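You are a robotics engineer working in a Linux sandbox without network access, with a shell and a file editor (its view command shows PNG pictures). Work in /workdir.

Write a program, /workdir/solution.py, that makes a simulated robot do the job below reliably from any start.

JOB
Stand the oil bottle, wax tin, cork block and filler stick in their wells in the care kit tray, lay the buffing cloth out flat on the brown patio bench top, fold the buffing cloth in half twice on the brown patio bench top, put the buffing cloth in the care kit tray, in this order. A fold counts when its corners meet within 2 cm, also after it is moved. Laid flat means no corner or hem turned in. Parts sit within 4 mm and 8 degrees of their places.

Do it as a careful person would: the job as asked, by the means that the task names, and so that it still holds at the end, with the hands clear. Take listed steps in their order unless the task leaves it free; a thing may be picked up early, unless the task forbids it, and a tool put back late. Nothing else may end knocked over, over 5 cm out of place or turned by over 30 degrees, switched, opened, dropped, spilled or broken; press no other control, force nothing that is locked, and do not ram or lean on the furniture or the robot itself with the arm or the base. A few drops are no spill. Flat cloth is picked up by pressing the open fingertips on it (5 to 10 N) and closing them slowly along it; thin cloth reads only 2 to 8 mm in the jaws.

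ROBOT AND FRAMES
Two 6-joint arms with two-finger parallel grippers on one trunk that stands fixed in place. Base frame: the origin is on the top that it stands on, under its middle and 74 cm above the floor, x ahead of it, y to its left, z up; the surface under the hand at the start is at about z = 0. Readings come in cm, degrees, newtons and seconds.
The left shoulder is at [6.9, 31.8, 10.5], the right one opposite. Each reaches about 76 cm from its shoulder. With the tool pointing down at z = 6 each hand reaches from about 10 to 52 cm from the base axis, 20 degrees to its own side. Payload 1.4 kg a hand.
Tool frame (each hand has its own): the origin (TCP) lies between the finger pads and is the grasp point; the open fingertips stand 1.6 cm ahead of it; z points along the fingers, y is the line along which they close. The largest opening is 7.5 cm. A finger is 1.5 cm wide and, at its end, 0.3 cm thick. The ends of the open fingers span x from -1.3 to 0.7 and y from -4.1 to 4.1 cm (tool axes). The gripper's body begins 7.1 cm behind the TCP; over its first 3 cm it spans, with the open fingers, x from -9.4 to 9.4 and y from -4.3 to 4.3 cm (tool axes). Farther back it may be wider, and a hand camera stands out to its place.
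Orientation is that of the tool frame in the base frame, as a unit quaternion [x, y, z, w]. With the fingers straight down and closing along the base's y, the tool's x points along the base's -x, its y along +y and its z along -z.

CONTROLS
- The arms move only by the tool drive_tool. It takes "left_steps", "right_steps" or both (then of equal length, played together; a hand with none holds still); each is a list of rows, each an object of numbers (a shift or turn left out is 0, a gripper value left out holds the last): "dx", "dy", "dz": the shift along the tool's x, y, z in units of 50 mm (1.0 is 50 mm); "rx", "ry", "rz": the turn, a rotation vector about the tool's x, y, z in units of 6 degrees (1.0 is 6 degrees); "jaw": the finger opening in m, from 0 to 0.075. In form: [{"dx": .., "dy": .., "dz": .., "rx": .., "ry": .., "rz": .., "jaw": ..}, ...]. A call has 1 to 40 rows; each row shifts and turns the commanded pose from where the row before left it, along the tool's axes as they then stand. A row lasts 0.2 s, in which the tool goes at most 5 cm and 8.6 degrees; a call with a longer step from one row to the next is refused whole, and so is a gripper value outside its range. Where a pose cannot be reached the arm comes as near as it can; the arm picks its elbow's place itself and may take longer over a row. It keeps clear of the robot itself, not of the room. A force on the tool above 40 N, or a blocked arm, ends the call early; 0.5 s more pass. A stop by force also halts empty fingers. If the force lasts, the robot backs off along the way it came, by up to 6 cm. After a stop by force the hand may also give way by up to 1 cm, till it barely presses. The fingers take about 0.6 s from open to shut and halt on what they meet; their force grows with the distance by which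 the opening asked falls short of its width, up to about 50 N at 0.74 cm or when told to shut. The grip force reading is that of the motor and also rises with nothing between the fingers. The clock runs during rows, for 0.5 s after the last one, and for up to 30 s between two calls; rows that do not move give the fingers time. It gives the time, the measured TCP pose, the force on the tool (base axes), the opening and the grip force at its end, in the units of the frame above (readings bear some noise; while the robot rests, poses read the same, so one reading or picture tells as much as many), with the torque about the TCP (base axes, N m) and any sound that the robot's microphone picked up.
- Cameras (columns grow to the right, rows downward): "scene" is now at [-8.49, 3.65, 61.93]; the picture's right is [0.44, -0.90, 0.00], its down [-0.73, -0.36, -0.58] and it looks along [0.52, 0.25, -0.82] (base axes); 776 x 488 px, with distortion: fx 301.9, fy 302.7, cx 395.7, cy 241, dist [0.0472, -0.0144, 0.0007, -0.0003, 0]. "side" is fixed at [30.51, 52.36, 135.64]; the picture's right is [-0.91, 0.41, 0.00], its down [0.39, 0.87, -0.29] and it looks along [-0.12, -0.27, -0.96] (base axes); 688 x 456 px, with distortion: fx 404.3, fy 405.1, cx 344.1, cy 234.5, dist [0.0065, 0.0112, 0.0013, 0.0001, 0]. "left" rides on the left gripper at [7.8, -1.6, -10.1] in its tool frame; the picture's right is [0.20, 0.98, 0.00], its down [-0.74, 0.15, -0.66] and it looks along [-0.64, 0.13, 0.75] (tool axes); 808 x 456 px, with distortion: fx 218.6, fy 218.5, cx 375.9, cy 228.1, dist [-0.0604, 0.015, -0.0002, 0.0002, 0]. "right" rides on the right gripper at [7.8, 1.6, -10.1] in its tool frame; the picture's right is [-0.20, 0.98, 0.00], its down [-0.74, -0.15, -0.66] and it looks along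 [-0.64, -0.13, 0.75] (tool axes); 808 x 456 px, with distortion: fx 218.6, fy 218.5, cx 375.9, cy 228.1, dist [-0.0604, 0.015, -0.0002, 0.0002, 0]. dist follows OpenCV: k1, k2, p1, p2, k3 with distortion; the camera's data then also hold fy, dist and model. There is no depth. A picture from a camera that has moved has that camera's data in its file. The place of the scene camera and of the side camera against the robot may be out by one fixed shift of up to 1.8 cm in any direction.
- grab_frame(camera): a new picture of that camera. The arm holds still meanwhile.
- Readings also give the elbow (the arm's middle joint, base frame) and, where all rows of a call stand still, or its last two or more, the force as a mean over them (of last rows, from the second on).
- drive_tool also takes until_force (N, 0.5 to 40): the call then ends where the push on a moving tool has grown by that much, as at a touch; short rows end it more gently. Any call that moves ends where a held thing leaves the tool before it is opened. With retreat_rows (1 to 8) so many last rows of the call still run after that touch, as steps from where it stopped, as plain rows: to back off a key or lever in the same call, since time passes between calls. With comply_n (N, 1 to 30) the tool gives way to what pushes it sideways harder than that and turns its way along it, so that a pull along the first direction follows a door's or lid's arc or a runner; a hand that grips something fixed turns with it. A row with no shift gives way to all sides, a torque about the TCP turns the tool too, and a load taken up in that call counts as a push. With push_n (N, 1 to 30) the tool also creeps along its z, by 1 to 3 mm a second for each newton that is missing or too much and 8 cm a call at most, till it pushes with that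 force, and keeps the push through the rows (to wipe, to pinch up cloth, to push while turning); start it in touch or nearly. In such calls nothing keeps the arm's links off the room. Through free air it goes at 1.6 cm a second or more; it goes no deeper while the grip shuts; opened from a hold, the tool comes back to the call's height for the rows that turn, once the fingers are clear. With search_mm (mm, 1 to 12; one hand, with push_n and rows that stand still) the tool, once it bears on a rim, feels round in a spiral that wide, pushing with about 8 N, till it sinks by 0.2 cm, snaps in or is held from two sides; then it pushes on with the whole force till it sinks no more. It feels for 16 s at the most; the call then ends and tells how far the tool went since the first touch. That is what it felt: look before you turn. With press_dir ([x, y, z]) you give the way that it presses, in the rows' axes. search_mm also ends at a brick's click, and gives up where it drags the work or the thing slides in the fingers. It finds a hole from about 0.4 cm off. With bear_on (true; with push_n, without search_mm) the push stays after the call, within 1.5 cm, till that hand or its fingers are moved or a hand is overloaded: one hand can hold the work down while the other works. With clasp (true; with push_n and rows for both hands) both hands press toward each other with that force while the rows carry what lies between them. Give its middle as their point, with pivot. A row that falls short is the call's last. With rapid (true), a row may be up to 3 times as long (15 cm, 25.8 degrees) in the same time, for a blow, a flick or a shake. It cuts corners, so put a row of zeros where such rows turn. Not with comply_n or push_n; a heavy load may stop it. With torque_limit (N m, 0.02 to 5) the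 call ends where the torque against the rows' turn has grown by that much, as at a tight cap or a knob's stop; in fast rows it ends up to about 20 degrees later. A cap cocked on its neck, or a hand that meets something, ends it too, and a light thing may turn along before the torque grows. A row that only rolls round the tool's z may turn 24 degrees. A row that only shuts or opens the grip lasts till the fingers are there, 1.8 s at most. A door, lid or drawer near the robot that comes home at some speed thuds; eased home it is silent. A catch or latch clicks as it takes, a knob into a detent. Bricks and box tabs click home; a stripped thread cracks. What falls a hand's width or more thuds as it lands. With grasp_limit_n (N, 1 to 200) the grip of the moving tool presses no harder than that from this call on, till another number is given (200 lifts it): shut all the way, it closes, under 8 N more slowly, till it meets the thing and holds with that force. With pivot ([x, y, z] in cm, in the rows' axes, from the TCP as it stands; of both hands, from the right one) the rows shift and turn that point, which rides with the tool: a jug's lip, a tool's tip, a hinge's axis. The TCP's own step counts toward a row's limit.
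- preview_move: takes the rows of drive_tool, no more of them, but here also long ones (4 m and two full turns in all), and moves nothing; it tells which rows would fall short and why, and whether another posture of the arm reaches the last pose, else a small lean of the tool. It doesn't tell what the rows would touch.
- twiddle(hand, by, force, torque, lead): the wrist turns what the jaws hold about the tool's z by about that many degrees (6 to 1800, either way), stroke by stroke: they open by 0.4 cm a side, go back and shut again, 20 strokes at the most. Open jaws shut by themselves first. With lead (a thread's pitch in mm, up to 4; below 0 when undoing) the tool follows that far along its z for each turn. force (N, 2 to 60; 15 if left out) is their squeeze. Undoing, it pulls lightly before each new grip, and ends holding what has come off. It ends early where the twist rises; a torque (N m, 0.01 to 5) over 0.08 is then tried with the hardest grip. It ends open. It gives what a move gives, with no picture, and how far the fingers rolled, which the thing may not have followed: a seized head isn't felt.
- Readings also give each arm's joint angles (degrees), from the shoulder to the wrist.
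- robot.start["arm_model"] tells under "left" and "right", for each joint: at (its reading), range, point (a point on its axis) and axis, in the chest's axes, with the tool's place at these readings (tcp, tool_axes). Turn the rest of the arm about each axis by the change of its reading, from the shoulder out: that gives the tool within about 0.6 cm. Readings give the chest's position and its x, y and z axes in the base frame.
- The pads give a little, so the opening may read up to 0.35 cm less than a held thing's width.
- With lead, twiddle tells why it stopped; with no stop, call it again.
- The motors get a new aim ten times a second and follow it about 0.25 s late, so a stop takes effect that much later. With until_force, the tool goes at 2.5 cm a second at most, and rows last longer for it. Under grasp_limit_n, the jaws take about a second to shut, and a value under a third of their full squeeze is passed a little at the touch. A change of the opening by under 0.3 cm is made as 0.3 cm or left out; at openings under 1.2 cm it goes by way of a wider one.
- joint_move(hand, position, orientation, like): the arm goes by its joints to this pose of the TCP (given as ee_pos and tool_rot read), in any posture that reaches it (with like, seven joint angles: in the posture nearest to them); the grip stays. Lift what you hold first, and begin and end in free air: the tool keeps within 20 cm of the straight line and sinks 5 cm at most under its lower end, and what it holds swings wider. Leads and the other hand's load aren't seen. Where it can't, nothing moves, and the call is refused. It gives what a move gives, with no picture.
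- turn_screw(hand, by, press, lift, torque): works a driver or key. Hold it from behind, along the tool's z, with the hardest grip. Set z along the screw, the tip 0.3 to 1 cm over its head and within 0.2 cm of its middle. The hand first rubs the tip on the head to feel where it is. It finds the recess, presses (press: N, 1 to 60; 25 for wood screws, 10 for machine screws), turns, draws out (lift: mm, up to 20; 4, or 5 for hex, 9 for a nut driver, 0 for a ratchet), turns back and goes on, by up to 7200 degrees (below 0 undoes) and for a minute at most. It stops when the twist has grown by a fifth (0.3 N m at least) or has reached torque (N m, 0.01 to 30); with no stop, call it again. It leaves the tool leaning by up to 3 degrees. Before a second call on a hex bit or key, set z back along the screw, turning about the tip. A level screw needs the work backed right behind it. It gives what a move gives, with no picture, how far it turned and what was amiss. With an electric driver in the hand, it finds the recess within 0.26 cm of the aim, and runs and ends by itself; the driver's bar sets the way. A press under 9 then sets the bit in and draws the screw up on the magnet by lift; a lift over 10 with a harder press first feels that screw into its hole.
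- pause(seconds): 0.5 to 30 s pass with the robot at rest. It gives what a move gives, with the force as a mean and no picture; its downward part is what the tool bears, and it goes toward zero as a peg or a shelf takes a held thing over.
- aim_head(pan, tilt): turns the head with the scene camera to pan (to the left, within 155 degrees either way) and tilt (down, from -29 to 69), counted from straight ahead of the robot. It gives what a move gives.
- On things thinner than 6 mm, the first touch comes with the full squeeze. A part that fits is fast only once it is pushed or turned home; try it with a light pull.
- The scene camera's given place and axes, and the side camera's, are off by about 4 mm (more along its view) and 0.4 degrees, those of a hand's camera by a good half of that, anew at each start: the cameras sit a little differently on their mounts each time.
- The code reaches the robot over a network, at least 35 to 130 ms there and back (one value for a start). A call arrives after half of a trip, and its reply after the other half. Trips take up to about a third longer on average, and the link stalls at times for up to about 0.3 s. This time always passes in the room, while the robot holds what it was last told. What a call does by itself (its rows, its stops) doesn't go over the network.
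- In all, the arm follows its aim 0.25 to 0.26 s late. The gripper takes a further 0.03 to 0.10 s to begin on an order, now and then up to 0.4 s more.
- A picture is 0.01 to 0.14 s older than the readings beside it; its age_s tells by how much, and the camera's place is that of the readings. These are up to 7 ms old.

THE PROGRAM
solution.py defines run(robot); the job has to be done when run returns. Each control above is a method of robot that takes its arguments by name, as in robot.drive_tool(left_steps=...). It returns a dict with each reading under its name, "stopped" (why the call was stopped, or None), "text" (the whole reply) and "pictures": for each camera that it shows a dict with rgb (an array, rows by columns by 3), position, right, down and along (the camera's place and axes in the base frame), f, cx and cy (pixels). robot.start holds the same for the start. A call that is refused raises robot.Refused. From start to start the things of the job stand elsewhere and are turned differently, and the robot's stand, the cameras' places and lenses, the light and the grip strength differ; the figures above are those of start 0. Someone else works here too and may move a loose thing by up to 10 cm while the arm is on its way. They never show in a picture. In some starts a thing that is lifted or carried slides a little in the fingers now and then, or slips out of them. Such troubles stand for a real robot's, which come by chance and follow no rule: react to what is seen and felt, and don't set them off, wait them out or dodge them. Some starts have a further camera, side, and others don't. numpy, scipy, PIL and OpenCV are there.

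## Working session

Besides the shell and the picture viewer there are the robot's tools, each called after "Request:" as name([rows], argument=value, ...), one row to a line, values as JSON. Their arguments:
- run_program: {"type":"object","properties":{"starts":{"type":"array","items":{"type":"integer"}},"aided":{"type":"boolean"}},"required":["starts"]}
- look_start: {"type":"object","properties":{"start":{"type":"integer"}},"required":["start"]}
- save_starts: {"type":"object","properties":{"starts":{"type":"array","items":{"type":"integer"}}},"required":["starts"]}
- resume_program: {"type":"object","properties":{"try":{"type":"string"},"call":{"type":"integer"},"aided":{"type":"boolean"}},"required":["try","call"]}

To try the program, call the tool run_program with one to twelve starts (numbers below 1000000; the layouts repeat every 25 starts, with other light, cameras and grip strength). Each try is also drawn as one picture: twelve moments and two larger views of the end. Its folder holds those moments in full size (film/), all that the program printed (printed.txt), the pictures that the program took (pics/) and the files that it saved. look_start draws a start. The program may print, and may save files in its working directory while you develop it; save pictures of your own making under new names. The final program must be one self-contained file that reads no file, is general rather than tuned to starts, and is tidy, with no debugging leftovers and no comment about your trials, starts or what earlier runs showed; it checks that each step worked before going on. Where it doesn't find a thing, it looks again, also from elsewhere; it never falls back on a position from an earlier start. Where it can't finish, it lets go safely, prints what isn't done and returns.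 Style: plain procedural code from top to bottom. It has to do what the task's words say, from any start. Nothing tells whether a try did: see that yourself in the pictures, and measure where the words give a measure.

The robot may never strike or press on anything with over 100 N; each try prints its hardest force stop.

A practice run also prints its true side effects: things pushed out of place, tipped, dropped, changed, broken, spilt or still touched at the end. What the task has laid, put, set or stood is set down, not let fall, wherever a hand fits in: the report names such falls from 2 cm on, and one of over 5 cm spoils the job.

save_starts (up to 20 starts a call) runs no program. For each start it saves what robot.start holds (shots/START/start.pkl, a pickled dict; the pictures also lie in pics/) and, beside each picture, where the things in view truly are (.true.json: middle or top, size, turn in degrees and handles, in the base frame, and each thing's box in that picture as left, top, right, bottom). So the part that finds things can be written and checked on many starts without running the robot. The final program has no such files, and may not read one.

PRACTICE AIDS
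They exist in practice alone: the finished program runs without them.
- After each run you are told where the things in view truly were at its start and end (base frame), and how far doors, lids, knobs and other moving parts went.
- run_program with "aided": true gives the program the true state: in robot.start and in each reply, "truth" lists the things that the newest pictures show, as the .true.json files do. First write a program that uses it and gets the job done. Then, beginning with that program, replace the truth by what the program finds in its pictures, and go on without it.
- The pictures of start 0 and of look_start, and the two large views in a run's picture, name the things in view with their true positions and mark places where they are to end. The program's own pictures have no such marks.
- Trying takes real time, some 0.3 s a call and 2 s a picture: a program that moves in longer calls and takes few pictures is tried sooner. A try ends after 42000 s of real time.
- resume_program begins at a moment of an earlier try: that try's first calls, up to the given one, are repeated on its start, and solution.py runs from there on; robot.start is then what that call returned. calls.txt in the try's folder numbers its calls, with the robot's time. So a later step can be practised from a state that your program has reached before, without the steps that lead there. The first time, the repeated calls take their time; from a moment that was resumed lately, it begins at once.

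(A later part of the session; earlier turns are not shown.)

```bash
cd /workdir/dev/src; cat 70_cloth.py 72_pinch.py 74_flatten.py
```

```text
# --------------------------------------------------------------------------- seeing the cloth


def yellowness(view):
    """Near 1 on the cloth, near 0 on wood and on white."""
    r, g, b = cv2.split(smooth(view, 0.7))
    return np.clip(((g - b) / (g + b + 12) - 0.2) / 0.24, 0, 1) * np.clip((g / (r + 3) - 0.56) / 0.08, 0, 1)


def cloth_shape(job, view, z=0.2, cell=0.2):
    """The largest yellow patch, the tin aside, mapped on the level z, or None. Its outline runs anticlockwise."""
    tin = PARTS[1]
    hide_part(view, tin, seat_pose(job, tin))
    ground = grid_points((-25, 75), (-75, 100), cell, z)
    mask = sample(yellowness(view) * ~view.hidden, project(view, ground)) > 0.5
    mask = cv2.morphologyEx(mask.astype(np.uint8), cv2.MORPH_OPEN, np.ones((3, 3)))
    mask = cv2.morphologyEx(mask, cv2.MORPH_CLOSE, np.ones((5, 5)))
    contour = max(cv2.findContours(mask, cv2.RETR_EXTERNAL, cv2.CHAIN_APPROX_NONE)[0], key=cv2.contourArea, default=None)
    if contour is None or cv2.contourArea(contour) * cell ** 2 < 40:
        return None
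    mask = cv2.drawContours(np.zeros_like(mask), [contour], 0, 1, -1)
    points = ground[mask > 0][:, :2]
    return SimpleNamespace(outline=ground[contour[:, 0, 1], contour[:, 0, 0], :2], points=points, middle=points.mean(0),
                           cover=len(points) * (cell / CLOTH_SIDE) ** 2, cell=cell, origin=ground[0, 0, :2], level=z,
                           depth=cv2.distanceTransform(mask, cv2.DIST_L2, 5) * cell)


def depth_in(shape, points):
    """How far points lie inside the shape's outline."""
    return sample(shape.depth, ((points - shape.origin) / shape.cell)[..., ::-1])


def see_cloth(job):
    """Get the arms out of the way and look for the cloth: on the bench first, then to the sides."""
    park(job)
    shape = cloth_shape(job, look_towards(job, (36, -18)))
    if shape and shape.middle[1] < 25:
        return shape
    travel(job, {"left": rest_pose(job, "left", 0)})
    for place in ((10, 60), (30, 40), (30, -45)):
        shape = cloth_shape(job, look_towards(job, place))
        if shape:
            return shape
    raise Trouble("the cloth isn't in sight")


def aiming_error(job, hand, shape):
    """How far the fingertips truly are from where they are reckoned, by the cloth's outline in the hand's picture."""
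    view = look(job, hand)
    points = np.mean([np.roll(shape.outline, shift, 0) for shift in range(-3, 4)], axis=0)[::3]
    along = np.roll(points, -1, 0) - np.roll(points, 1, 0)
    along /= np.linalg.norm(along, axis=1)[:, None] + 1e-9
    edges = (np.c_[points, np.full(len(points), shape.level)], np.c_[along[:, 1], -along[:, 0], np.zeros(len(points))],
             -np.ones(len(points)))
    tip = place_points(invert(view.pose), tip_of(tool(job, hand)))
    match = fit_view(view, 100 * yellowness(view), lambda eye: edges, (0.3, 0.4), (16, 10, 6, 4))
    error = place_points(view.pose, tip) - tip_of(tool(job, hand))
    job.trace("aim", hand, error, match and (len(match.points), round(match.share, 2)))
    return at_height(error, 0) if match and match.share > 0.6 and norm(error) < 1.6 else np.zeros(3)


def sharp_corners(outline, most=125):
    """Indices of the points where an outline turns a corner of at most so many degrees."""
    ahead, behind = np.roll(outline, -18, 0) - outline, np.roll(outline, 18, 0) - outline
    angles = np.degrees(np.arctan2(ahead[:, 0] * behind[:, 1] - ahead[:, 1] * behind[:, 0], (ahead * behind).sum(1))) % 360
    angles += np.arange(len(angles)) * 1e-6
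    least = np.min([np.roll(angles, shift) for shift in range(-15, 16)], axis=0)
    return np.flatnonzero((angles == least) & (angles < most))


def straight_run(outline, first, way, tolerance=1.3):
    """The far end of the straight stretch of outline that begins at a point and runs one way round."""
    points = outline[(first + way * np.arange(len(outline) // 2)) % len(outline)] - outline[first]
    lengths = np.linalg.norm(points, axis=1) + 1e-9
    off = np.abs(points[:, None, 0] * points[:, 1] - points[:, None, 1] * points[:, 0]) / lengths[:, None]
    straight = np.tril(off).max(1) < tolerance
    return outline[first] + points[np.argmax(lengths * straight)]
# --------------------------------------------------------------------------- pinching the cloth


def pinch_pose(job, hand, point, yaw):
    """The most upright clear pose with level fingertips on a point and the tool turned to a heading, or None."""
    level = float(ground_level(job, at_height(point, 0)))
    for pitch in sorted(range(-36, 41, 4), key=lambda pitch: abs(pitch - 1)):
        poses = [tip_pose(at_height(point, level + z), attitude(yaw, pitch)) for z in (0, 4)]
        if all(joints_for(job, hand, pose, 6) is not None for pose in poses) and clearance(job, hand, poses, 5).min() > 1:
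            return poses[0]
    return None


def pinch_near(job, hand, shape, target, yaw, margin, skews=(0, -20, 20, -45, 45, -70, -90)):
    """The cost and pose of the best pinch near a point of the outline, with both fingertips well on the cloth."""
    points = shape.points[np.linalg.norm(shape.points - target, axis=1) < 9]
    options = []
    for skew in skews:
        across = direction(yaw + skew + 90) * PINCH_OPENING / 2
        fits = np.min([depth_in(shape, points + side * across) for side in (-1, 0, 1)], axis=0) > margin
        if fits.any():
            point = points[np.argmin(np.linalg.norm(points - target, axis=1) + 100 * ~fits)]
            pose = pinch_pose(job, hand, point, yaw + skew)
            if pose:
                options.append((norm(point - target) + abs(skew) / 30 + 8 * (1 + pose[1][2, 2]), pose))
    return min(options, key=lambda option: option[0], default=(math.inf, None))


def press(job, spots, force, heights=(3, 2, 1.2, 0.6, 0.2)):
    """Bring the fingertips down at these poses and bear down."""
    follow(job, {hand: [must_reach(job, hand, above(pose, z)) for z in (*heights, 0.1, 0.1, 0.1)]
                 for hand, pose in spots.items()}, forces=[0] * len(heights) + [force / 2, force, force])


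def pinch(job, spots, force=7.0):
    """Press the open fingertips on the cloth at these poses and close them along it."""
    press(job, spots, force)
    for _ in range(4):
        try:
            return set_jaws(job, {hand: [*np.linspace(width(job, hand), 1.3, 5)[1:], 0]
                                  if width(job, hand) > 1.7 else [0] * 5 for hand in spots}, grasp_limit_n=200)
        except Trouble:
            press(job, spots, force, ())


def holds_cloth(job, hand):
    return 0.1 < width(job, hand) < 3


def let_go(job, hands, opening=PINCH_OPENING, rise=6.0):
    """Open the fingers and lift them off the cloth."""
    set_jaws(job, {hand: [opening] for hand in hands})
    carry(job, {hand: [tip_of(tool(job, hand)) + rise * UP] for hand in hands}, step=2)


def smooth_out(job, hands):
    """Let go by opening the fingers along the bench, which undoes the pinch."""
    spots = {hand: above(tool(job, hand), -tip_of(tool(job, hand))[2]) for hand in hands}
    press(job, spots, 3.0, (1.2, 0.6, 0.2))
    set_jaws(job, {hand: np.linspace(1.3, PINCH_OPENING + 0.5, 5) for hand in hands})
    carry(job, {hand: [tip_of(tool(job, hand)) + 6 * UP] for hand in hands}, step=2)


def take(job, shape, spots):
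    """Pinch the cloth at these poses; a hand that comes up empty tries again a little further in."""
    travel(job, {hand: above(pose, 4) for hand, pose in spots.items()}, dict.fromkeys(spots, PINCH_OPENING))
    note(job, job.robot.pause(seconds=0.5))
    spots = {hand: (pose[0] - aiming_error(job, hand, shape), pose[1]) for hand, pose in spots.items()}
    for attempt in range(1, 4):
        pinch(job, spots)
        spots = {hand: (pose[0] + at_height(0.6 * unit(shape.middle - tip_of(pose)[:2]), 0), pose[1])
                 for hand, pose in spots.items() if not holds_cloth(job, hand)}
        if not spots:
            return
        carry(job, {hand: [tip_of(pose) + 4 * UP] for hand, pose in spots.items()})
        set_jaws(job, {hand: [PINCH_OPENING + 0.5 * attempt] for hand in spots})
    raise Trouble("the fingers don't get hold of the cloth")


def put_cloth_down(job):
    """After a mishap, lower what the hands still hold onto the free part of the bench, and get them clear."""
    for hand in HANDS:
        tip = tip_of(tool(job, hand))
        if holds_cloth(job, hand) and tip[2] > 6:
            end = (36, left_lane(job) - 8) if hand == "left" else (36, -32)
            carry(job, {hand: [at_height(end, tip[2]), at_height(end, 4)]}, {hand: attitude(bearing(hand, np.array(end)), 20)})
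        if tip_of(tool(job, hand))[2] < 8 or width(job, hand) < 3:
            let_go(job, [hand])
# --------------------------------------------------------------------------- laying the cloth out


def left_lane(job):
    """The y along which the left hand works beside the tray."""
    return min(place_points(job.tray, box_corners((-16.5, 16.5), (-12.8, 12.8), (0,)))[:, 1].min() - 6, -3.0)


def round_base(hand, radius, angle, z):
    return at_height(ARM_BASE[hand][:2] + radius * direction(angle), z)


def draw_out(job, shape):
    """Lift the cloth by an outlying tip and draw it out along the bench; gives the way that its tail points."""
    options = []
    for tip, hand in itertools.product(shape.outline[sharp_corners(shape.outline, 150)], HANDS):
        yaw = bearing(hand, tip) + wrap(heading(tip - shape.middle) - bearing(hand, tip), 180)
        cost, pose = pinch_near(job, hand, shape, tip, yaw, 1.6, (0, 25, -25, 50, -50, 75, -75))
        options.append((cost - norm(tip - shape.middle) + 4 * (hand == "left"), hand, pose))
    _, hand, pose = min(options, key=lambda option: option[0], default=(0, None, None))
    if not pose:
        raise Trouble("the cloth is out of reach")
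    take(job, shape, {hand: pose})
    start, lane = bearing(hand, pose[0]), left_lane(job)
    tail, head = np.array([(20, lane - 18), (48, lane - 1)] if hand == "left" else [(34, -50), (36, lane - 2)])
    carry(job, {hand: [at_height(tip_of(pose), 20), round_base(hand, 29, start, 55)]}, {hand: attitude(start, 20)}, 3.5)
    arc = [easy_pose(job, hand, round_base(hand, 28, angle, 56), pitch=60) for angle in np.linspace(start, bearing(hand, tail), 4)[1:]]
    follow(job, joint_paths(job, {hand: arc}))
    carry(job, {hand: [at_height(tail, 49)]}, {hand: attitude(bearing(hand, tail), 20)})
    carry(job, {hand: [at_height(tail + share * (head - tail), z) for share, z in ((0.3, 38), (0.7, 21), (1, 3))]},
          {hand: attitude(bearing(hand, head), 20)})
    let_go(job, [hand])
    return unit(tail - head)


def lifting_edges(shape, trail):
    """Pairs of points of the outline to lift the cloth by, the best first: hems, then the points farthest apart."""
    edge, hems = shape.outline, []
    corners = sharp_corners(edge)
    for first in corners:
        lag = (edge[corners] @ trail).max() - edge[first] @ trail
        for way in (1, -1):
            end = straight_run(edge, first, way)
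            length = norm(end - edge[first])
            if shape.cover > 0.33 and 17 < length < CLOTH_SIDE + 3.5:
                hems.append((length - 1.5 * lag + 0.25 * (end - edge[first]) @ trail, edge[first], end))
    spans = np.linalg.norm(edge[:, None] - edge, axis=-1)
    ends = edge[list(np.unravel_index(spans.argmax(), spans.shape))]
    return [(hem[1:], True) for hem in sorted(hems, key=lambda hem: -hem[0]) if hem[0] > 8] + [(tuple(ends), False)]


def plan_lay(job, shape, ends, is_hem):
    """How both hands take the cloth at two points of its outline and which way they lay it, or None."""
    plans = []
    for left, right in (ends, ends[::-1]):
        yaw = wrap(heading(left - right) - 90)
        best = {hand: pinch_near(job, hand, shape, end, yaw, 1.5) for hand, end in zip(HANDS, (left, right))}
        spots = {hand: pose for hand, (_, pose) in best.items()}
        if all(spots.values()) and abs(yaw) < 115 and arm_gap(job, {hand: must_reach(job, hand, spots[hand]) for hand in HANDS}) > 2:
            outward = not is_hem or (shape.middle - right) @ direction(yaw) < 0
            plans.append(SimpleNamespace(cost=best["left"][0] + best["right"][0] + abs(yaw) / 20, spots=spots, yaw=yaw, outward=outward))
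    return min(plans, key=lambda plan: plan.cost, default=None)


def hands_apart(job):
    return norm(tip_of(tool(job, "left")) - tip_of(tool(job, "right")))


def stretch(job):
    """Draw the right hand away till the taut cloth holds it back; gives the distance between the hands."""
    tip, apart = tip_of(tool(job, "right")), hands_apart(job)
    for extra in np.arange(1.5, 1.4 * CLOTH_SIDE - apart, 1.5):
        carry(job, {"right": [tip - (0, extra, 0)]})
        if apart + extra - hands_apart(job) > 1.3:
            break
    return hands_apart(job)


def lay_out(job, shape, plan):
    """Lift the cloth with both hands, stretch it and draw it down on the bench; gives the way that its tail points."""
    take(job, shape, plan.spots)
    tips = {hand: tip_of(tool(job, hand))[:2] for hand in HANDS}
    axes = {hand: attitude(heading(pose[1][:, 1]) - 90 - plan.yaw) for hand, pose in plan.spots.items()}
    way = ((25, 35), (26, 31), (33, 25), (43, 15), (50, 7), (53, 2)) if plan.outward else (
        (54, 35), (52, 32), (43, 26), (32, 16), (23, 7), (19, 2))
    lanes = {"left": left_lane(job), "right": left_lane(job) - hands_apart(job) + 1}
    carry(job, {hand: [at_height(tips[hand], 8), at_height((tips[hand] + (38, lanes[hand])) / 2, 22),
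                       (38, lanes[hand], 33), (way[0][0], lanes[hand], way[0][1])] for hand in HANDS}, axes)
    lanes["right"] = lanes["left"] - stretch(job) + 0.3
    job.trace("apart", round(hands_apart(job), 1))
    carry(job, {hand: [(x, lanes[hand], z) for x, z in way[1:]] for hand in HANDS}, axes, 2)
    smooth_out(job, HANDS)
    return np.array([-1.0 if plan.outward else 1.0, 0.0])


def flatten_step(job, shape, trail):
    for ends, is_hem in lifting_edges(shape, trail):
        plan = plan_lay(job, shape, ends, is_hem)
        if plan:
            job.trace("lay", np.array(ends).round().tolist(), is_hem, round(plan.yaw), plan.outward)
            job.chosen = plan
            return lay_out(job, shape, plan)
    return draw_out(job, shape)
```

```bash
cd /workdir/dev/src; cat 00_head.py 10_geometry.py 20_hand.py
```

```text
"""Stock the care kit tray: stand four parts in their wells, then flatten, fold and stow the cloth.

Lengths are in cm and angles in degrees, in the robot's base frame unless said otherwise.
"""
import itertools
import math
from types import SimpleNamespace

import cv2
import numpy as np
from scipy.optimize import least_squares
from scipy.spatial.transform import Rotation

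HANDS = ("left", "right")
UP = np.array([0.0, 0.0, 1.0])
DOWN = np.diag([-1.0, 1.0, -1.0])

# The arms: pan, shoulder, elbow, wrist pitch, wrist side and roll.
ARM_BASE = {"left": np.array([6.0, 30.0, 10.5]), "right": np.array([6.0, -30.0, 10.5])}
SHOULDER_OUT, UPPER_ARM, WRIST_LINK = 2.0, 26.4, 7.4
FOREARM = np.array([24.5, 0.0, 6.0])
TOOL_OFFSET = np.array([4.4, 0.0, 16.63])
FINGERTIP = np.array([0.1, 0.0, 1.6])
JOINT_LOW = np.array([-148.0, -88.0, -68.0, -178.0, -88.0, -118.0])
JOINT_HIGH = np.array([148.0, 118.0, 85.0, -2.0, 88.0, 118.0])
FRICTION_LAG = np.array([0.37, 1.12, 0.86, 0.78, 0.7, 0.74])
STIFFNESS = np.array([80.0, 80.0, 80.0, 10.0, 10.0, 10.0])
# How far out an arm may be: its joints' zeros, its base's place, and its camera's place and aim.
ERROR_SPREAD = np.array([1.5, 1.5, 2.0, 2.5, 2.5, 4.0] + [2.0] * 3 + [0.15] * 3 + [0.3] * 3)
# Tool poses from which a hand's camera sees the tray: offset from the tray, pitch, side tilt and roll.
CALIBRATION_VIEWS = {
    "left": (((0, 4, 20), 22, 0, 0), ((12, -4, 19), 27, 0, 0), ((8, 8, 19), 22, 0, -40),
             ((-2, -12, 20), 25, 0, 50), ((-6, 0, 18), 15, 20, 0)),
    "right": (((0, -14, 22), 35, 0, 0), ((-10, -14, 20), 22, 0, 0), ((-12, -8, 22), 30, 0, -40),
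              ((6, -20, 20), 27, 0, 50), ((6, -24, 24), 35, 30, 40)),
}

# The tray, in its own frame: the origin is under its middle, x points to the rack with the wells.
TRAY_HALF, TRAY_HEIGHT, TRAY_FLOOR, RACK_TOP = (16.5, 12.8), 3.6, 0.6, 2.3
BAY_CENTRE, BAY_HALF = np.array([-3.93, 0.0]), (11.94, 12.17)
RACK_CENTRE, RACK_HALF = np.array([12.2, 0.0]), (3.67, 12.17)
TRAY_WALLS = (((-16.19, 0), (0.31, 12.8)), ((8.27, 0), (0.26, 12.8)), ((16.19, 0), (0.31, 12.8)),
              ((0, -12.49), (16.5, 0.31)), ((0, 12.49), (16.5, 0.31)))

# Colours against the bench's, as logarithms (brightness when lit from above, red over green, green over blue),
# and how loosely they hold: steel mirrors what is round it.
AMBER, BROWN, BLACK = (-0.1, 0.2, 0.3, 1), (-0.1, 0.02, 0.13, 1), (-0.35, -0.25, -0.25, 1)
STEEL, YELLOW, CORK = (0.15, -0.22, -0.12, 2.2), (0.31, -0.07, 0.7, 1), (0.25, -0.03, 0.11, 1)
GREY, GREEN, ORANGE = (0.5, -0.19, -0.17, 1), (0.1, -0.3, -0.16, 1), (0.24, 0.02, 0.16, 1)
SHADE = np.array([-0.75, 0.07, 0.06])
# The parts in the order of the job. A size is a radius or two half sides; grip is how far above the foot
# the fingers end; sure is the score from which a sighting counts.
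# A profile runs from the foot to the top's middle: share of the size, height, colour from there on.
PARTS = (
    SimpleNamespace(name="oil bottle", size=(1.95,), height=10.4, grip=4.0, sure=0.95, well=(2.08,), seat=np.array([12.28, -8.85]),
                    profile=((1, 0, BROWN), (1, 7.25, AMBER), (0.59, 8.55, BLACK), (0.59, 10.4, BLACK), (0, 10.4, None))),
    SimpleNamespace(name="wax tin", size=(2.7,), height=3.8, grip=2.05, sure=1.0, well=(2.83,), seat=np.array([12.28, -2.23]),
                    profile=((1, 0, STEEL), (1, 3.8, None), (0.91, 3.8, YELLOW), (0, 3.8, None))),
    SimpleNamespace(name="cork block", size=(2.8, 1.8), height=3.8, grip=2.05, sure=1.25, well=(2.95, 1.95), seat=np.array([12.28, 5.02]),
                    profile=((1, 0, CORK), (1, 3.8, CORK), (0, 3.8, None))),
    SimpleNamespace(name="filler stick", size=(0.9,), height=6.8, grip=4.3, sure=1.05, well=(1.03,), seat=np.array([12.28, 9.84]),
                    profile=((1, 0, GREY), (1, 2.0, GREEN), (1, 4.35, ORANGE), (1, 6.8, ORANGE), (0, 6.8, None))),
)
GRIP_FORCE, GRIP_SLACK, RELEASE_SLACK = 40.0, 2.4, 1.0
CLOTH_SIDE, PINCH_OPENING = 35.0, 4.0
# --------------------------------------------------------------------------- geometry


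def rot(vector):
    """Rotation matrix of a rotation vector in degrees."""
    return cv2.Rodrigues(np.radians(np.asarray(vector, float)))[0]


def rotvec(matrix):
    """Rotation vector, in degrees, of a rotation matrix."""
    return np.degrees(cv2.Rodrigues(np.ascontiguousarray(matrix, float))[0].ravel())


def rot_x(angle):
    c, s = math.cos(math.radians(angle)), math.sin(math.radians(angle))
    return np.array([[1, 0, 0], [0, c, -s], [0, s, c]])


def rot_y(angle):
    c, s = math.cos(math.radians(angle)), math.sin(math.radians(angle))
    return np.array([[c, 0, s], [0, 1, 0], [-s, 0, c]])


def rot_z(angle):
    c, s = math.cos(math.radians(angle)), math.sin(math.radians(angle))
    return np.array([[c, -s, 0], [s, c, 0], [0, 0, 1]])


def attitude(yaw, pitch=0.0):
    """Tool axes with level jaws, the fingers tipped from straight down towards the heading yaw."""
    return rot_z(yaw) @ rot_y(-pitch) @ DOWN


def norm(vector):
    return float(np.linalg.norm(vector))


def unit(vector):
    return np.asarray(vector, float) / max(norm(vector), 1e-9)


def heading(vector):
    return math.degrees(math.atan2(vector[1], vector[0]))


def direction(angle):
    return np.array([math.cos(math.radians(angle)), math.sin(math.radians(angle))])


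def wrap(angle, period=360.0):
    return (angle + period / 2) % period - period / 2


def at_height(point, z):
    return np.array([point[0], point[1], z], float)


def compose(a, b):
    """Poses are pairs of position and axes; this is pose b, given in frame a, in a's parent frame."""
    return a[0] + a[1] @ b[0], a[1] @ b[1]


def invert(pose):
    return -pose[1].T @ pose[0], pose[1].T


def nudge(pose, change):
    """The pose shifted by change[:3] and turned by change[3:], both in the parent's axes."""
    return pose[0] + change[:3], rot(change[3:6]) @ pose[1]


def blend(a, b, share):
    return a[0] + (b[0] - a[0]) * share, a[1] @ rot(rotvec(a[1].T @ b[1]) * share)


def place_points(pose, points):
    return np.asarray(points) @ pose[1].T + pose[0]


def grid_points(xs, ys, cell, z=0.0):
    """A level grid of points; x grows with the rows and y with the columns."""
    x, y = np.mgrid[xs[0]:xs[1] + cell / 2:cell, ys[0]:ys[1] + cell / 2:cell]
    return np.stack([x, y, np.full(x.shape, float(z))], -1)


# --------------------------------------------------------------------------- arm model


def tip_pose(point, axes):
    """The tool's pose with the fingertips at a point."""
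    return np.asarray(point, float) - axes @ FINGERTIP, axes


def tip_of(pose):
    return pose[0] + pose[1] @ FINGERTIP


def chain(hand, q):
    """Elbow, wrist and tool pose for the joint angles (all zero: upper arm upright, tool down)."""
    axes = rot_z(q[0])
    point = ARM_BASE[hand] + axes[:, 0] * SHOULDER_OUT
    axes = axes @ rot_y(q[1])
    elbow = point + axes[:, 2] * UPPER_ARM
    axes = axes @ rot_y(q[2])
    wrist = elbow + axes @ FOREARM
    axes = axes @ rot_y(q[3])
    point = wrist - axes[:, 2] * WRIST_LINK
    axes = axes @ rot_x(q[4]) @ rot_z(q[5]) @ DOWN
    return elbow, wrist, (point + axes @ TOOL_OFFSET, axes)


def forward(hand, q):
    return chain(hand, q)[2]


def inverse(hand, pose):
    """Joint angles for a tool pose, or None beyond the arm's length."""
    point = pose[0] - pose[1] @ TOOL_OFFSET - ARM_BASE[hand]
    pan = heading(point)
    m = rot_z(-pan) @ pose[1] @ DOWN
    pitch = math.atan2(m[0, 2], m[2, 2])
    out = math.hypot(point[0], point[1]) - SHOULDER_OUT + WRIST_LINK * math.sin(pitch)
    up = point[2] + WRIST_LINK * math.cos(pitch)
    fore = math.hypot(FOREARM[0], FOREARM[2])
    cosine = (out ** 2 + up ** 2 - UPPER_ARM ** 2 - fore ** 2) / (2 * UPPER_ARM * fore)
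    if abs(cosine) > 1:
        return None
    bend = math.acos(cosine)
    shoulder = math.atan2(out, up) - math.atan2(fore * math.sin(bend), UPPER_ARM + fore * cosine)
    elbow = bend - math.atan2(FOREARM[0], FOREARM[2])
    side, roll = -math.asin(max(-1.0, min(1.0, m[1, 2]))), math.atan2(m[1, 0], m[1, 1])
    return np.r_[pan, np.degrees([shoulder, elbow, pitch - shoulder - elbow, side, roll])]


def true_pose(job, hand, q, errors=None):
    """Where the tool really is at these joint readings, by the calibration."""
    errors = job.errors[hand] if errors is None else errors
    position, axes = forward(hand, q + errors[:6])
    return position + errors[6:9], axes


def camera_pose(job, hand, q, errors=None):
    errors = job.errors[hand] if errors is None else errors
    return compose(true_pose(job, hand, q, errors), nudge(job.mount[hand], errors[9:15]))


def joints_for(job, hand, pose, margin=2.5):
    """The joint readings at which the tool really has this pose, or None if it can't get there."""
    q = inverse(hand, (pose[0] - job.errors[hand][6:9], pose[1]))
    if q is None:
        return None
    q = q - job.errors[hand][:6]
    return q if np.all(q > JOINT_LOW + margin) and np.all(q < JOINT_HIGH - margin) else None


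# --------------------------------------------------------------------------- cameras


def given_pose(picture):
    u, _, v = np.linalg.svd(np.array([picture["right"], picture["down"], picture["along"]]).T)
    return np.array(picture["position"], float), u @ v


def make_view(picture):
    """A picture with its lens and its camera's pose."""
    return SimpleNamespace(
        rgb=np.ascontiguousarray(picture["rgb"]), pose=given_pose(picture), given=given_pose(picture),
        focal=np.array([picture["f"], picture.get("fy", picture["f"])]),
        centre=np.array([picture["cx"], picture["cy"]]),
        dist=np.array(picture.get("dist", np.zeros(5)), float), hidden=np.zeros(picture["rgb"].shape[:2], bool))


def project(view, points, pose=None):
    """Pixel positions of points; those behind the camera land far outside the picture."""
    position, axes = pose or view.pose
    local = (np.asarray(points, float) - position) @ axes
    depth = np.maximum(local[..., 2], 1e-3)
    x, y = local[..., 0] / depth, local[..., 1] / depth
    k1, k2, p1, p2, k3 = view.dist
    r2 = np.minimum(x * x + y * y, 4 if k2 < 0 else 9)
    gain = 1 + r2 * (k1 + r2 * (k2 + r2 * k3))
    u = x * gain + 2 * p1 * x * y + p2 * (r2 + 2 * x * x)
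    v = y * gain + 2 * p2 * x * y + p1 * (r2 + 2 * y * y)
    return np.stack([u, v], -1) * view.focal + view.centre


def rays(view, pixels):
    pixels = np.asarray(pixels, float)
    matrix = np.array([[view.focal[0], 0, view.centre[0]], [0, view.focal[1], view.centre[1]], [0, 0, 1]])
    flat = cv2.undistortPointsIter(pixels.reshape(-1, 1, 2), matrix, view.dist, None, None, (3, 30, 1e-5))
    return np.concatenate([flat.reshape(pixels.shape), np.ones(pixels.shape[:-1] + (1,))], -1) @ view.pose[1].T


def on_plane(view, pixels, z):
    """The points at height z that the pixels show."""
    ray = rays(view, pixels)
    return view.pose[0] + ray * ((z - view.pose[0][2]) / np.minimum(ray[..., 2], -1e-3))[..., None]


def sample(image, pixels, outside=0.0):
    """Interpolated values of a float image at an array of pixel positions."""
    pixels = np.asarray(pixels, np.float32)
    count = pixels.size // 2
    flat = np.zeros((count // 1024 + 1, 1024, 2), np.float32)
    flat.reshape(-1, 2)[:count] = np.clip(pixels.reshape(-1, 2), -1e4, 1e4)
    values = cv2.remap(image, flat, None, cv2.INTER_LINEAR, borderValue=(outside,) * 3)
    return values.reshape(-1, *image.shape[2:])[:count].reshape(pixels.shape[:-1] + image.shape[2:])


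def visible(view, pixels):
    """Which pixels lie in the picture and aren't behind the robot's own hand."""
    return sample(view.hidden.astype(np.float32), pixels, 1.0) < 0.01


def smooth(view, sigma):
    return cv2.GaussianBlur(view.rgb.astype(np.float32), (0, 0), sigma)


def find_edges(view, image, points, tangents, normals, signs, reach):
    """Search across each model edge for the step in the image that it should make.

    The image rises along the normal where the sign is 1 and falls where it is -1; with several
    channels, the strongest step of any kind counts. Gives the indices of the edges that were found,
    their pixels and the unit normals in the picture.
    """
    pixels = project(view, points)
    along = project(view, points + 0.02 * tangents) - pixels
    across = np.c_[-along[:, 1], along[:, 0]] / (np.linalg.norm(along, axis=1)[:, None] + 1e-12)
    across *= np.sign(((project(view, points + 0.02 * normals) - pixels) * across).sum(1))[:, None]
    usable = np.flatnonzero((signs != 0) & visible(view, pixels + 3 * across) & visible(view, pixels - 3 * across))
    offsets = np.arange(-reach - 0.5, reach + 0.51, 0.25)
    profile = sample(image, pixels[usable, None] + offsets[:, None] * across[usable, None])
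    slope = profile[:, 4:] - profile[:, :-4]
    slope = np.linalg.norm(slope, axis=2) if slope.ndim == 3 else slope * signs[usable, None]
    offsets = offsets[2:-2]
    best = np.argmax(slope * np.exp(-0.5 * (offsets / reach) ** 2), axis=1)
    inner, row = np.clip(best, 1, len(offsets) - 2), np.arange(len(usable))
    before, peak, after = slope[row, inner - 1], slope[row, inner], slope[row, inner + 1]
    shift = offsets[inner] + 0.25 * np.clip((before - after) / (2 * (before - 2 * peak + after) - 1e-6), -1, 1)
    good = (best == inner) & (peak > 2)
    found = usable[good]
    return found, pixels[found] + shift[good, None] * across[found], across[found]
# --------------------------------------------------------------------------- the hand's shape


def box_corners(xs, ys, zs):
    return np.array([(x, y, z) for x in xs for y in ys for z in zs], float)


def finger_corners(side, opening):
    """The corners of a finger in the tool's frame: four at its tip, then four at its root."""
    inner = side * opening / 2
    return np.r_[box_corners((-1.2, 0.6), (inner, inner + side * 0.35), (1.6,)),
                 box_corners((-6.2, 1.8), (inner, inner + side * 2.1), (-6.6,))]


def hide_hand(view, mount, opening):
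    """Mark the pixels that show the camera's own gripper."""
    body = box_corners((-9.4, 1.2), (-6.0, 6.0), (-7.1, -9.0))
    mask = np.zeros(view.hidden.shape, np.uint8)
    for corners in (finger_corners(1, opening), finger_corners(-1, opening), body):
        cv2.fillConvexPoly(mask, cv2.convexHull(project(view, corners, mount).astype(np.int32)), 1)
    view.hidden = cv2.dilate(mask, np.ones((17, 17))) > 0
    view.hidden[int(project(view, body, mount)[:, 1].min()) + 40:] = True


def hand_points(job, hand, opening):
    """Points all over the fingers, what they hold, the gripper's body and its camera, in the tool's frame."""
    points = [job.load[hand], box_corners(np.linspace(-9.4, 1.2, 7), np.linspace(-4.8, 4.8, 7), (-7.1, -10.0, -13.0)),
              box_corners((-8.0, -4.4, -0.8), (-3.5, 0.0, 3.5), (-16.0, -19.0)),
              job.mount[hand][0] + box_corners(*[(-1.7, 0.0, 1.7)] * 3)]
    for side in (-1, 1):
        tip, root = finger_corners(side, opening).reshape(2, 4, 3)
        for share in np.linspace(0, 1, 8):
            level = tip + (root - tip) * share
            points += [level, (level[:2] + level[2:]) / 2]
    return np.concatenate(points)


def distance_to(thing, points):
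    """How far points are from a thing: a cylinder or a box, with its pose at the middle of its foot."""
    local = (points - thing.pose[0]) @ thing.pose[1]
    if len(thing.size) == 1:
        beyond = np.stack([np.linalg.norm(local[..., :2], axis=-1) - thing.size[0],
                           np.abs(local[..., 2] - thing.height / 2) - thing.height / 2], -1)
    else:
        beyond = np.abs(local) - (*thing.size, thing.height)
    return np.linalg.norm(np.maximum(beyond, 0), axis=-1) + np.minimum(beyond.max(-1), 0)


def obstacles(job):
    """The camera's pole, the tray's walls and the parts as far as they are known, the parts with a berth."""
    things = [SimpleNamespace(pose=(np.zeros(3), np.eye(3)), size=(5.0,), height=70.0)]
    things += [SimpleNamespace(pose=compose(job.tray, (at_height(centre, 0), np.eye(3))), size=half, height=TRAY_HEIGHT)
               for centre, half in TRAY_WALLS if job.tray]
    return things + [SimpleNamespace(pose=job.places[part.name], size=np.add(part.size, 0.4), height=part.height + 0.5)
                     for part in PARTS if part.name in job.places]


def clearance(job, hand, poses, opening):
    """The least distance between the hand and the things around, for each of these poses."""
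    points = hand_points(job, hand, opening)
    may_touch = (points[:, 2] > -3) & (np.arange(len(points)) >= len(job.load[hand]))
    points = np.array([place_points(pose, points) for pose in poses])
    return np.min([points[:, ~may_touch, 2].min(1)] + [distance_to(thing, points).min(1) for thing in obstacles(job)], axis=0)


def arm_gap(job, q):
    """The room between the two arms at these joint angles."""
    clouds = []
    for hand in HANDS:
        elbow, wrist, pose = chain(hand, q[hand])
        spine = np.r_[np.linspace(elbow, wrist, 7), np.linspace(wrist, place_points(pose, (-4.4, 0, -11)), 5)]
        ends = place_points(pose, [job.mount[hand][0], (0, 0, 0), (-2, 0, -4)])
        clouds.append((np.r_[spine, ends], np.r_[[5.0] * 9, [6.5] * 3, 3.0, 3.0, 4.5]))
    (a, radii_a), (b, radii_b) = clouds
    return (np.linalg.norm(a[:, None] - b, axis=-1) - radii_a[:, None] - radii_b).min()
```

```bash
cd /workdir/dev/src; cat 40_motion.py 50_looking.py
```

```text
# --------------------------------------------------------------------------- moving


class Trouble(Exception):
    """A step didn't go as planned; its text says how."""


def read_pose(reading, hand):
    return np.array(reading[hand + "_ee_pos"], float), Rotation.from_quat(reading[hand + "_tool_rot"]).as_matrix()


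def note(job, reading):
    """Keep the readings of a reply."""
    job.reading = reading
    for hand, side in zip(HANDS, (-1, 1)):
        j = reading[hand + "_joint angles"]
        job.q[hand] = np.array([side * j[0], j[1], j[3] - 90, j[4] - 90, -side * (j[5] - 90), -side * j[6]])


def tool(job, hand):
    return true_pose(job, hand, job.q[hand])


def width(job, hand):
    return job.reading[hand + "_width"]


def reachable(job, hand, pose):
    return joints_for(job, hand, pose) is not None


def row_between(a, b):
    shift, turn = a[1].T @ (b[0] - a[0]) / 5, rotvec(a[1].T @ b[1]) / 6
    return dict(zip(("dx", "dy", "dz", "rx", "ry", "rz"), np.r_[shift, turn].tolist()))


def steps_between(a, b, step, turn):
    return max(norm(b[0] - a[0]) / step, norm(rotvec(a[1].T @ b[1])) / turn)


def drive(job, rows, **options):
    """Play rows; a call that ends early leaves the arms commanded to where they are."""
    note(job, job.robot.drive_tool(**{hand + "_steps": steps for hand, steps in rows.items()}, **options))
    if job.reading["stopped"]:
        job.command.update({hand: read_pose(job.reading, hand) for hand in rows})
        raise Trouble(job.reading["stopped"])


def send(job, commands, jaws=None, **options):
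    """Play equally long lists of commanded poses, splitting the steps that are too long for a row.

    jaws gives a hand's opening, or a list of openings for its steps.
    """
    rows = {hand: [] for hand in commands}
    openings = {hand: np.atleast_1d(opening) for hand, opening in (jaws or {}).items()}
    for k, poses in enumerate(zip(*commands.values())):
        pieces = 1 + int(max(steps_between(job.command[hand], pose, 4.8, 8.3) for hand, pose in zip(commands, poses)))
        for hand, pose in zip(commands, poses):
            between = [blend(job.command[hand], pose, piece / pieces) for piece in range(pieces + 1)]
            rows[hand] += [row_between(a, b) for a, b in zip(between, between[1:])]
            job.command[hand] = pose
            if k < len(openings.get(hand, ())):
                rows[hand][-pieces]["jaw"] = min(float(openings[hand][k]), 7.5) / 100
    for first in range(0, len(next(iter(rows.values()))), 40):
        drive(job, {hand: rows[hand][first:first + 40] for hand in rows}, **options)


def give(hand, q, force):
    """How far the soft joints give way when the fingertips bear down with a force."""
    tips = [tip_of(forward(hand, q + 0.1 * step))[2] for step in np.r_[np.zeros((1, 6)), np.eye(6)]]
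    return np.degrees(force * np.degrees((np.array(tips[1:]) - tips[0]) / 0.1) / 100 / STIFFNESS)


def follow(job, paths, jaws=None, forces=None, **options):
    """Take the joints through equally long paths, each command leading by the joint's friction.

    forces tells for each step how hard the fingertips are to bear down.
    """
    commands = {}
    for hand, path in paths.items():
        previous, commanded = job.q[hand], inverse(hand, job.command[hand])
        lead = 0 if commanded is None else np.clip(commanded - previous, -FRICTION_LAG, FRICTION_LAG)
        commands[hand] = []
        for k, q in enumerate(path):
            aim = q - give(hand, q, forces[k]) if forces else q
            moves = np.abs(aim - previous) > 0.04
            lead, previous = np.where(moves, np.sign(aim - previous) * FRICTION_LAG, lead), np.where(moves, aim, previous)
            commands[hand].append(forward(hand, aim + lead))
    send(job, commands, jaws, **options)


def learn_drift(job, hand, q, share=0.25):
    """After a free move to these joint angles, correct what the arm is believed to be commanded to."""
    wanted, reached = forward(hand, q), forward(hand, job.q[hand])
    miss = np.r_[reached[0] - wanted[0], rotvec(reached[1] @ wanted[1].T)]
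    job.command[hand] = nudge(job.command[hand], miss * max(share, 0.8 * (norm(miss[:3]) > 0.6)))
    return norm(miss[:3])


def eased(length):
    """Shares of a way of so many full steps, with shorter steps at both ends."""
    speeds = np.r_[0.35, 0.7, np.ones(max(0, math.ceil(length - 1.8))), 0.6, 0.3] if length > 1 else np.ones(2)
    return np.cumsum(speeds) / speeds.sum()


def must_reach(job, hand, pose):
    q = joints_for(job, hand, pose, 0.5)
    if q is None:
        raise Trouble(f"the {hand} hand can't reach {pose[0].round(1)}")
    return q


def glide(job, routes, step=2.5, jaws=None):
    """Move the hands in straight lines through their routes' poses, in step with each other."""
    routes = {hand: [tool(job, hand), *route] for hand, route in routes.items()}
    legs = np.max([[steps_between(a, b, step, 6) + 1e-6 for a, b in zip(route, route[1:])] for route in routes.values()], axis=0)
    marks = np.interp(eased(legs.sum()) * legs.sum(), np.r_[0, np.cumsum(legs)], np.arange(len(legs) + 1))
    places = [(min(int(mark), len(legs) - 1), mark) for mark in marks]
    follow(job, {hand: [must_reach(job, hand, blend(route[leg], route[leg + 1], mark - leg)) for leg, mark in places]
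                 for hand, route in routes.items()}, jaws)


def joint_paths(job, routes, step=3.5):
    """Paths that turn each joint evenly from one pose of a route to the next, in step with each other."""
    stops = {hand: np.array([job.q[hand], *(must_reach(job, hand, pose) for pose in route)]) for hand, route in routes.items()}
    legs = 1e-6
    for hand, qs in stops.items():
        poses = [[forward(hand, q) for q in np.linspace(a, b, 5)] for a, b in zip(qs, qs[1:])]
        legs = np.maximum(legs, [4 * max(steps_between(a, b, step, 7) for a, b in zip(leg, leg[1:])) for leg in poses])
    marks = eased(legs.sum()) * legs.sum()
    return {hand: np.array([np.interp(marks, np.r_[0, np.cumsum(legs)], joint) for joint in qs.T]).T
            for hand, qs in stops.items()}


def raised(job, hand, pose, height):
    """The pose lifted straight up till the fingertips are at least at that height."""
    tip = tip_of(pose)
    return pose if tip[2] >= height else nearest_pose(job, hand, at_height(tip, height), pose[1], joints_for(job, hand, pose))


def spare_room(job, hand, path, opening):
    """By how much a path clears everything beyond the berth that is wanted; that is less near its two ends."""
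    poses = [true_pose(job, hand, q) for q in (job.q[hand], *path)]
    tips, room = np.array([tip_of(pose) for pose in poses]), clearance(job, hand, poses, opening)
    spare = []
    for values, wanted in ((room, 2.5), (tips[:, 2], 6.0)):
        allowed = [values[end] - 0.3 + 0.4 * np.linalg.norm(tips[:, :2] - tips[end, :2], axis=1) for end in (0, -1)]
        spare.append((values - np.minimum(wanted, np.min(allowed, axis=0))).min())
    return min(spare)


def travel(job, goals, jaws=None):
    """Take the hands to their goals through free air, going as high as it takes to clear everything."""
    options = []
    for height in (0, 8, 10.5, 13, 16, 20, 25, 30):
        paths = joint_paths(job, {hand: [raised(job, hand, pose, height * share) for pose, share in (
            (tool(job, hand), 0.5), (tool(job, hand), 1), (goal, 1), (goal, 0.5), (goal, 0))] for hand, goal in goals.items()})
        options.append((min(spare_room(job, hand, path, max(width(job, hand), (jaws or {}).get(hand, 0)))
                            for hand, path in paths.items()), paths))
        if options[-1][0] >= 0:
            break
    spare, paths = max(options, key=lambda option: option[0])
    if spare < -1.2:
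        raise Trouble("there is no free way for the hand")
    follow(job, paths, jaws)
    for hand, path in paths.items():
        if learn_drift(job, hand, path[-1]) > 3.5:
            raise Trouble(f"the {hand} hand didn't get to its place")


def carry(job, routes, axes=None, step=2.5):
    """Move the fingertips in straight lines through points, the tools keeping as near as they can to these axes."""
    poses = {hand: [] for hand in routes}
    for hand, route in routes.items():
        start, q = tool(job, hand), job.q[hand]
        points = np.array([tip_of(start), *route], float)
        for along in np.arange(1, 3 * len(route) + 1) / 3:
            tip = np.array([np.interp(along, np.arange(len(points)), values) for values in points.T])
            wanted = blend(start, (start[0], axes[hand]), min(1.0, along / min(2, len(route))))[1] if axes else start[1]
            poses[hand].append(nearest_pose(job, hand, tip, wanted, q))
            q = must_reach(job, hand, poses[hand][-1])
    follow(job, joint_paths(job, poses, step))


def set_jaws(job, openings, **options):
    """Open or shut the fingers of still hands through these lists of openings."""
    drive(job, {hand: [{"jaw": min(opening, 7.5) / 100} for opening in steps] for hand, steps in openings.items()}, **options)


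def bearing(hand, point):
    return heading(point[:2] - ARM_BASE[hand][:2])


def within_reach(job, hand, pose, margin=4.0):
    """The pose, with the tool tipped outward by as little as it takes for the arm to get there."""
    axis = -rot_z(bearing(hand, pose[0]))[:, 1]
    for tip in np.arange(0, 100, 1.5):
        tipped = pose[0], rot(axis * tip) @ pose[1]
        if joints_for(job, hand, tipped, margin) is not None:
            return tipped
    raise Trouble(f"the {hand} hand can't reach {pose[0].round(1)}")


def nearest_pose(job, hand, tip, axes, q=None):
    """The pose with the fingertips at a point whose axes come as near to these as the arm allows."""
    if joints_for(job, hand, tip_pose(tip, axes), 7) is not None:
        return tip_pose(tip, axes)
    low, high = JOINT_LOW + 7, JOINT_HIGH - 7
    q = np.array([bearing(hand, tip), 20, -10, -60, 0, 0]) if q is None else np.clip(q, low + 0.1, high - 0.1)

    def misfit(q):
        pose = true_pose(job, hand, q)
        out = (pose[0] - pose[1] @ TOOL_OFFSET - ARM_BASE[hand])[:2] @ direction(q[0])
        return np.r_[(tip_of(pose) - tip) * 60, rotvec(pose[1] @ axes.T), 30 * max(0, 5 - out)]

    pose = true_pose(job, hand, least_squares(misfit, q, bounds=(low, high), max_nfev=40, ftol=1e-4).x)
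    if norm(tip_of(pose) - tip) > 0.5:
        raise Trouble(f"the {hand} hand can't reach {np.round(tip, 1)}")
    return pose


def easy_pose(job, hand, point, roll=0.0, pitch=0.0):
    """The tool at a point, tipped outward by that pitch or as much more as it takes to get there."""
    point = np.asarray(point, float)
    return within_reach(job, hand, (point, rot_z(bearing(hand, point)) @ rot_y(-pitch) @ rot_z(roll) @ DOWN))


def rest_pose(job, hand, angle=None):
    """Raised and turned outward, clear of the work and of the scene camera's view of it."""
    angle = (55 if hand == "left" else -70) if angle is None else angle
    return easy_pose(job, hand, at_height(ARM_BASE[hand][:2] + 30 * direction(angle), 24), pitch=30)


def park(job, hands=HANDS):
    away = {hand: rest_pose(job, hand) for hand in hands if norm(rest_pose(job, hand)[0] - tool(job, hand)[0]) > 3}
    if away:
        travel(job, away)
# --------------------------------------------------------------------------- looking and calibrating


def look(job, camera):
    """A new picture, with its camera's pose corrected by the calibration."""
    view = make_view(job.robot.grab_frame(camera=camera)["pictures"][camera])
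    if camera in HANDS:
        q = inverse(camera, compose(view.given, invert(job.mount[camera])))
        view.q = job.q[camera] = job.q[camera] if q is None else q
        view.pose = camera_pose(job, camera, view.q)
        hide_hand(view, job.mount[camera], width(job, camera))
    else:
        view.pose = view.given[0] + job.scene_error[:3], view.given[1] @ rot(job.scene_error[3:])
    return view


def look_towards(job, point):
    """A picture of the scene camera with the head turned to a point."""
    offset = at_height(point, 0) - job.head
    aim = np.array([heading(offset), min(65.0, math.degrees(math.atan2(-offset[2], norm(offset[:2]))))])
    if norm(aim - job.reading["head pan, tilt"]) > 4:
        note(job, job.robot.aim_head(pan=float(aim[0]), tilt=float(aim[1])))
    return look(job, "scene")


def calibrate_scene(job, view):
    """Correct the scene camera's pose by a view of it that has been fitted to the tray."""
    job.scene_error = np.r_[view.pose[0] - view.given[0], rotvec(view.given[1].T @ view.pose[1])]


def calibrate_arm(job, hand, match=None):
    """Fit the arm's errors to all its camera's sightings of the tray, this match being the newest."""
    if match:
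        keep = slice(None, None, 1 + len(match.points) // 70)
        lens = SimpleNamespace(focal=match.view.focal, centre=match.view.centre, dist=match.view.dist)
        job.sightings[hand].append((lens, match.view.q, place_points(job.tray, match.points[keep]),
                                    match.pixels[keep], match.across[keep]))
    home = np.array([0.0, 26.0, -16.0, -10.0, 0.0, 0.0])

    def misfit(errors):
        drift = true_pose(job, hand, home, errors)[0] - forward(hand, home)[0]
        return np.concatenate([errors / ERROR_SPREAD, drift / job.drift_spread] + [
            ((project(lens, points, camera_pose(job, hand, q, errors)) - pixels) * across).sum(1) / 1.2
            for lens, q, points, pixels, across in job.sightings[hand]])

    job.errors[hand] = least_squares(misfit, job.errors[hand], loss="soft_l1", f_scale=2, max_nfev=12).x
    return true_pose(job, hand, home)[0] - forward(hand, home)[0]


def sight_tray(job, hand):
    """Take a picture with a hand's camera and, if it shows the tray well, learn from it."""
    view = look(job, hand)
    expected = view.pose
    if not job.sightings[hand]:
        aim_at_rack(view, job.tray, 45, range(-9, 10, 3))
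    match = fit_to_tray(view, job.tray)
    if match and len(match.points) > 150:
        calibrate_arm(job, hand, match)
    else:
        view.pose, match = expected, None
    return view, match


def calibrate(job):
    """Find the tray, and learn from views of it how far the arms' and cameras' readings are out."""
    for point in ((38, 8), (35, -25), (30, 40), (38, 8)):
        view = look_towards(job, point)
        job.tray = spot_tray(view)
        if job.tray:
            break
    else:
        raise Trouble("the tray isn't in sight")
    for hand in HANDS:
        for offset, pitch, side, roll in CALIBRATION_VIEWS[hand]:
            point = job.tray[0] + offset
            pose = point, rot_z(bearing(hand, point)) @ rot_y(-pitch) @ rot_x(side) @ rot_z(roll) @ DOWN
            if reachable(job, hand, pose):
                travel(job, {hand: pose})
                note(job, job.robot.pause(seconds=0.5))
                sight_tray(job, hand)
        park(job, [hand])
        if len(job.sightings[hand]) < 3:
            raise Trouble(f"the {hand} hand's camera doesn't find the tray")
        if hand == "left":
            shift = at_height(calibrate_arm(job, hand), 0)
            job.tray, job.drift_spread = (job.tray[0] - shift, job.tray[1]), 0.25
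            job.sightings[hand] = [(lens, q, points - shift, *rest) for lens, q, points, *rest in job.sightings[hand]]
            job.errors[hand][6:9] -= shift
            view.pose = view.pose[0] - shift, view.pose[1]
            fit_to_tray(view, job.tray, (0.4, 0.5), (4, 3, 2))
            calibrate_scene(job, view)


def begin(robot):
    """The job's state, as the start gives it."""
    start = robot.start
    job = SimpleNamespace(
        robot=robot, q={}, command={hand: read_pose(start, hand) for hand in HANDS}, tray=None, places={},
        head=np.array(start["pictures"]["scene"]["position"], float), scene_error=np.zeros(6), drift_spread=3.0,
        errors={hand: np.zeros(15) for hand in HANDS}, sightings={hand: [] for hand in HANDS},
        load=dict.fromkeys(HANDS, np.zeros((0, 3))),
        mount={hand: compose(invert(read_pose(start, hand)), given_pose(start["pictures"][hand])) for hand in HANDS})
    note(job, start)
    return job


def rise_clear(job):
    """Take both hands straight up, then to their rests."""
    routes = {}
    for hand in HANDS:
        position, axes = tool(job, hand)
        routes[hand] = [within_reach(job, hand, (position + rise * UP, axes)) for rise in (2, 5, 8, 12)]
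    glide(job, routes)
    follow(job, joint_paths(job, {hand: [rest_pose(job, hand)] for hand in HANDS}))
```

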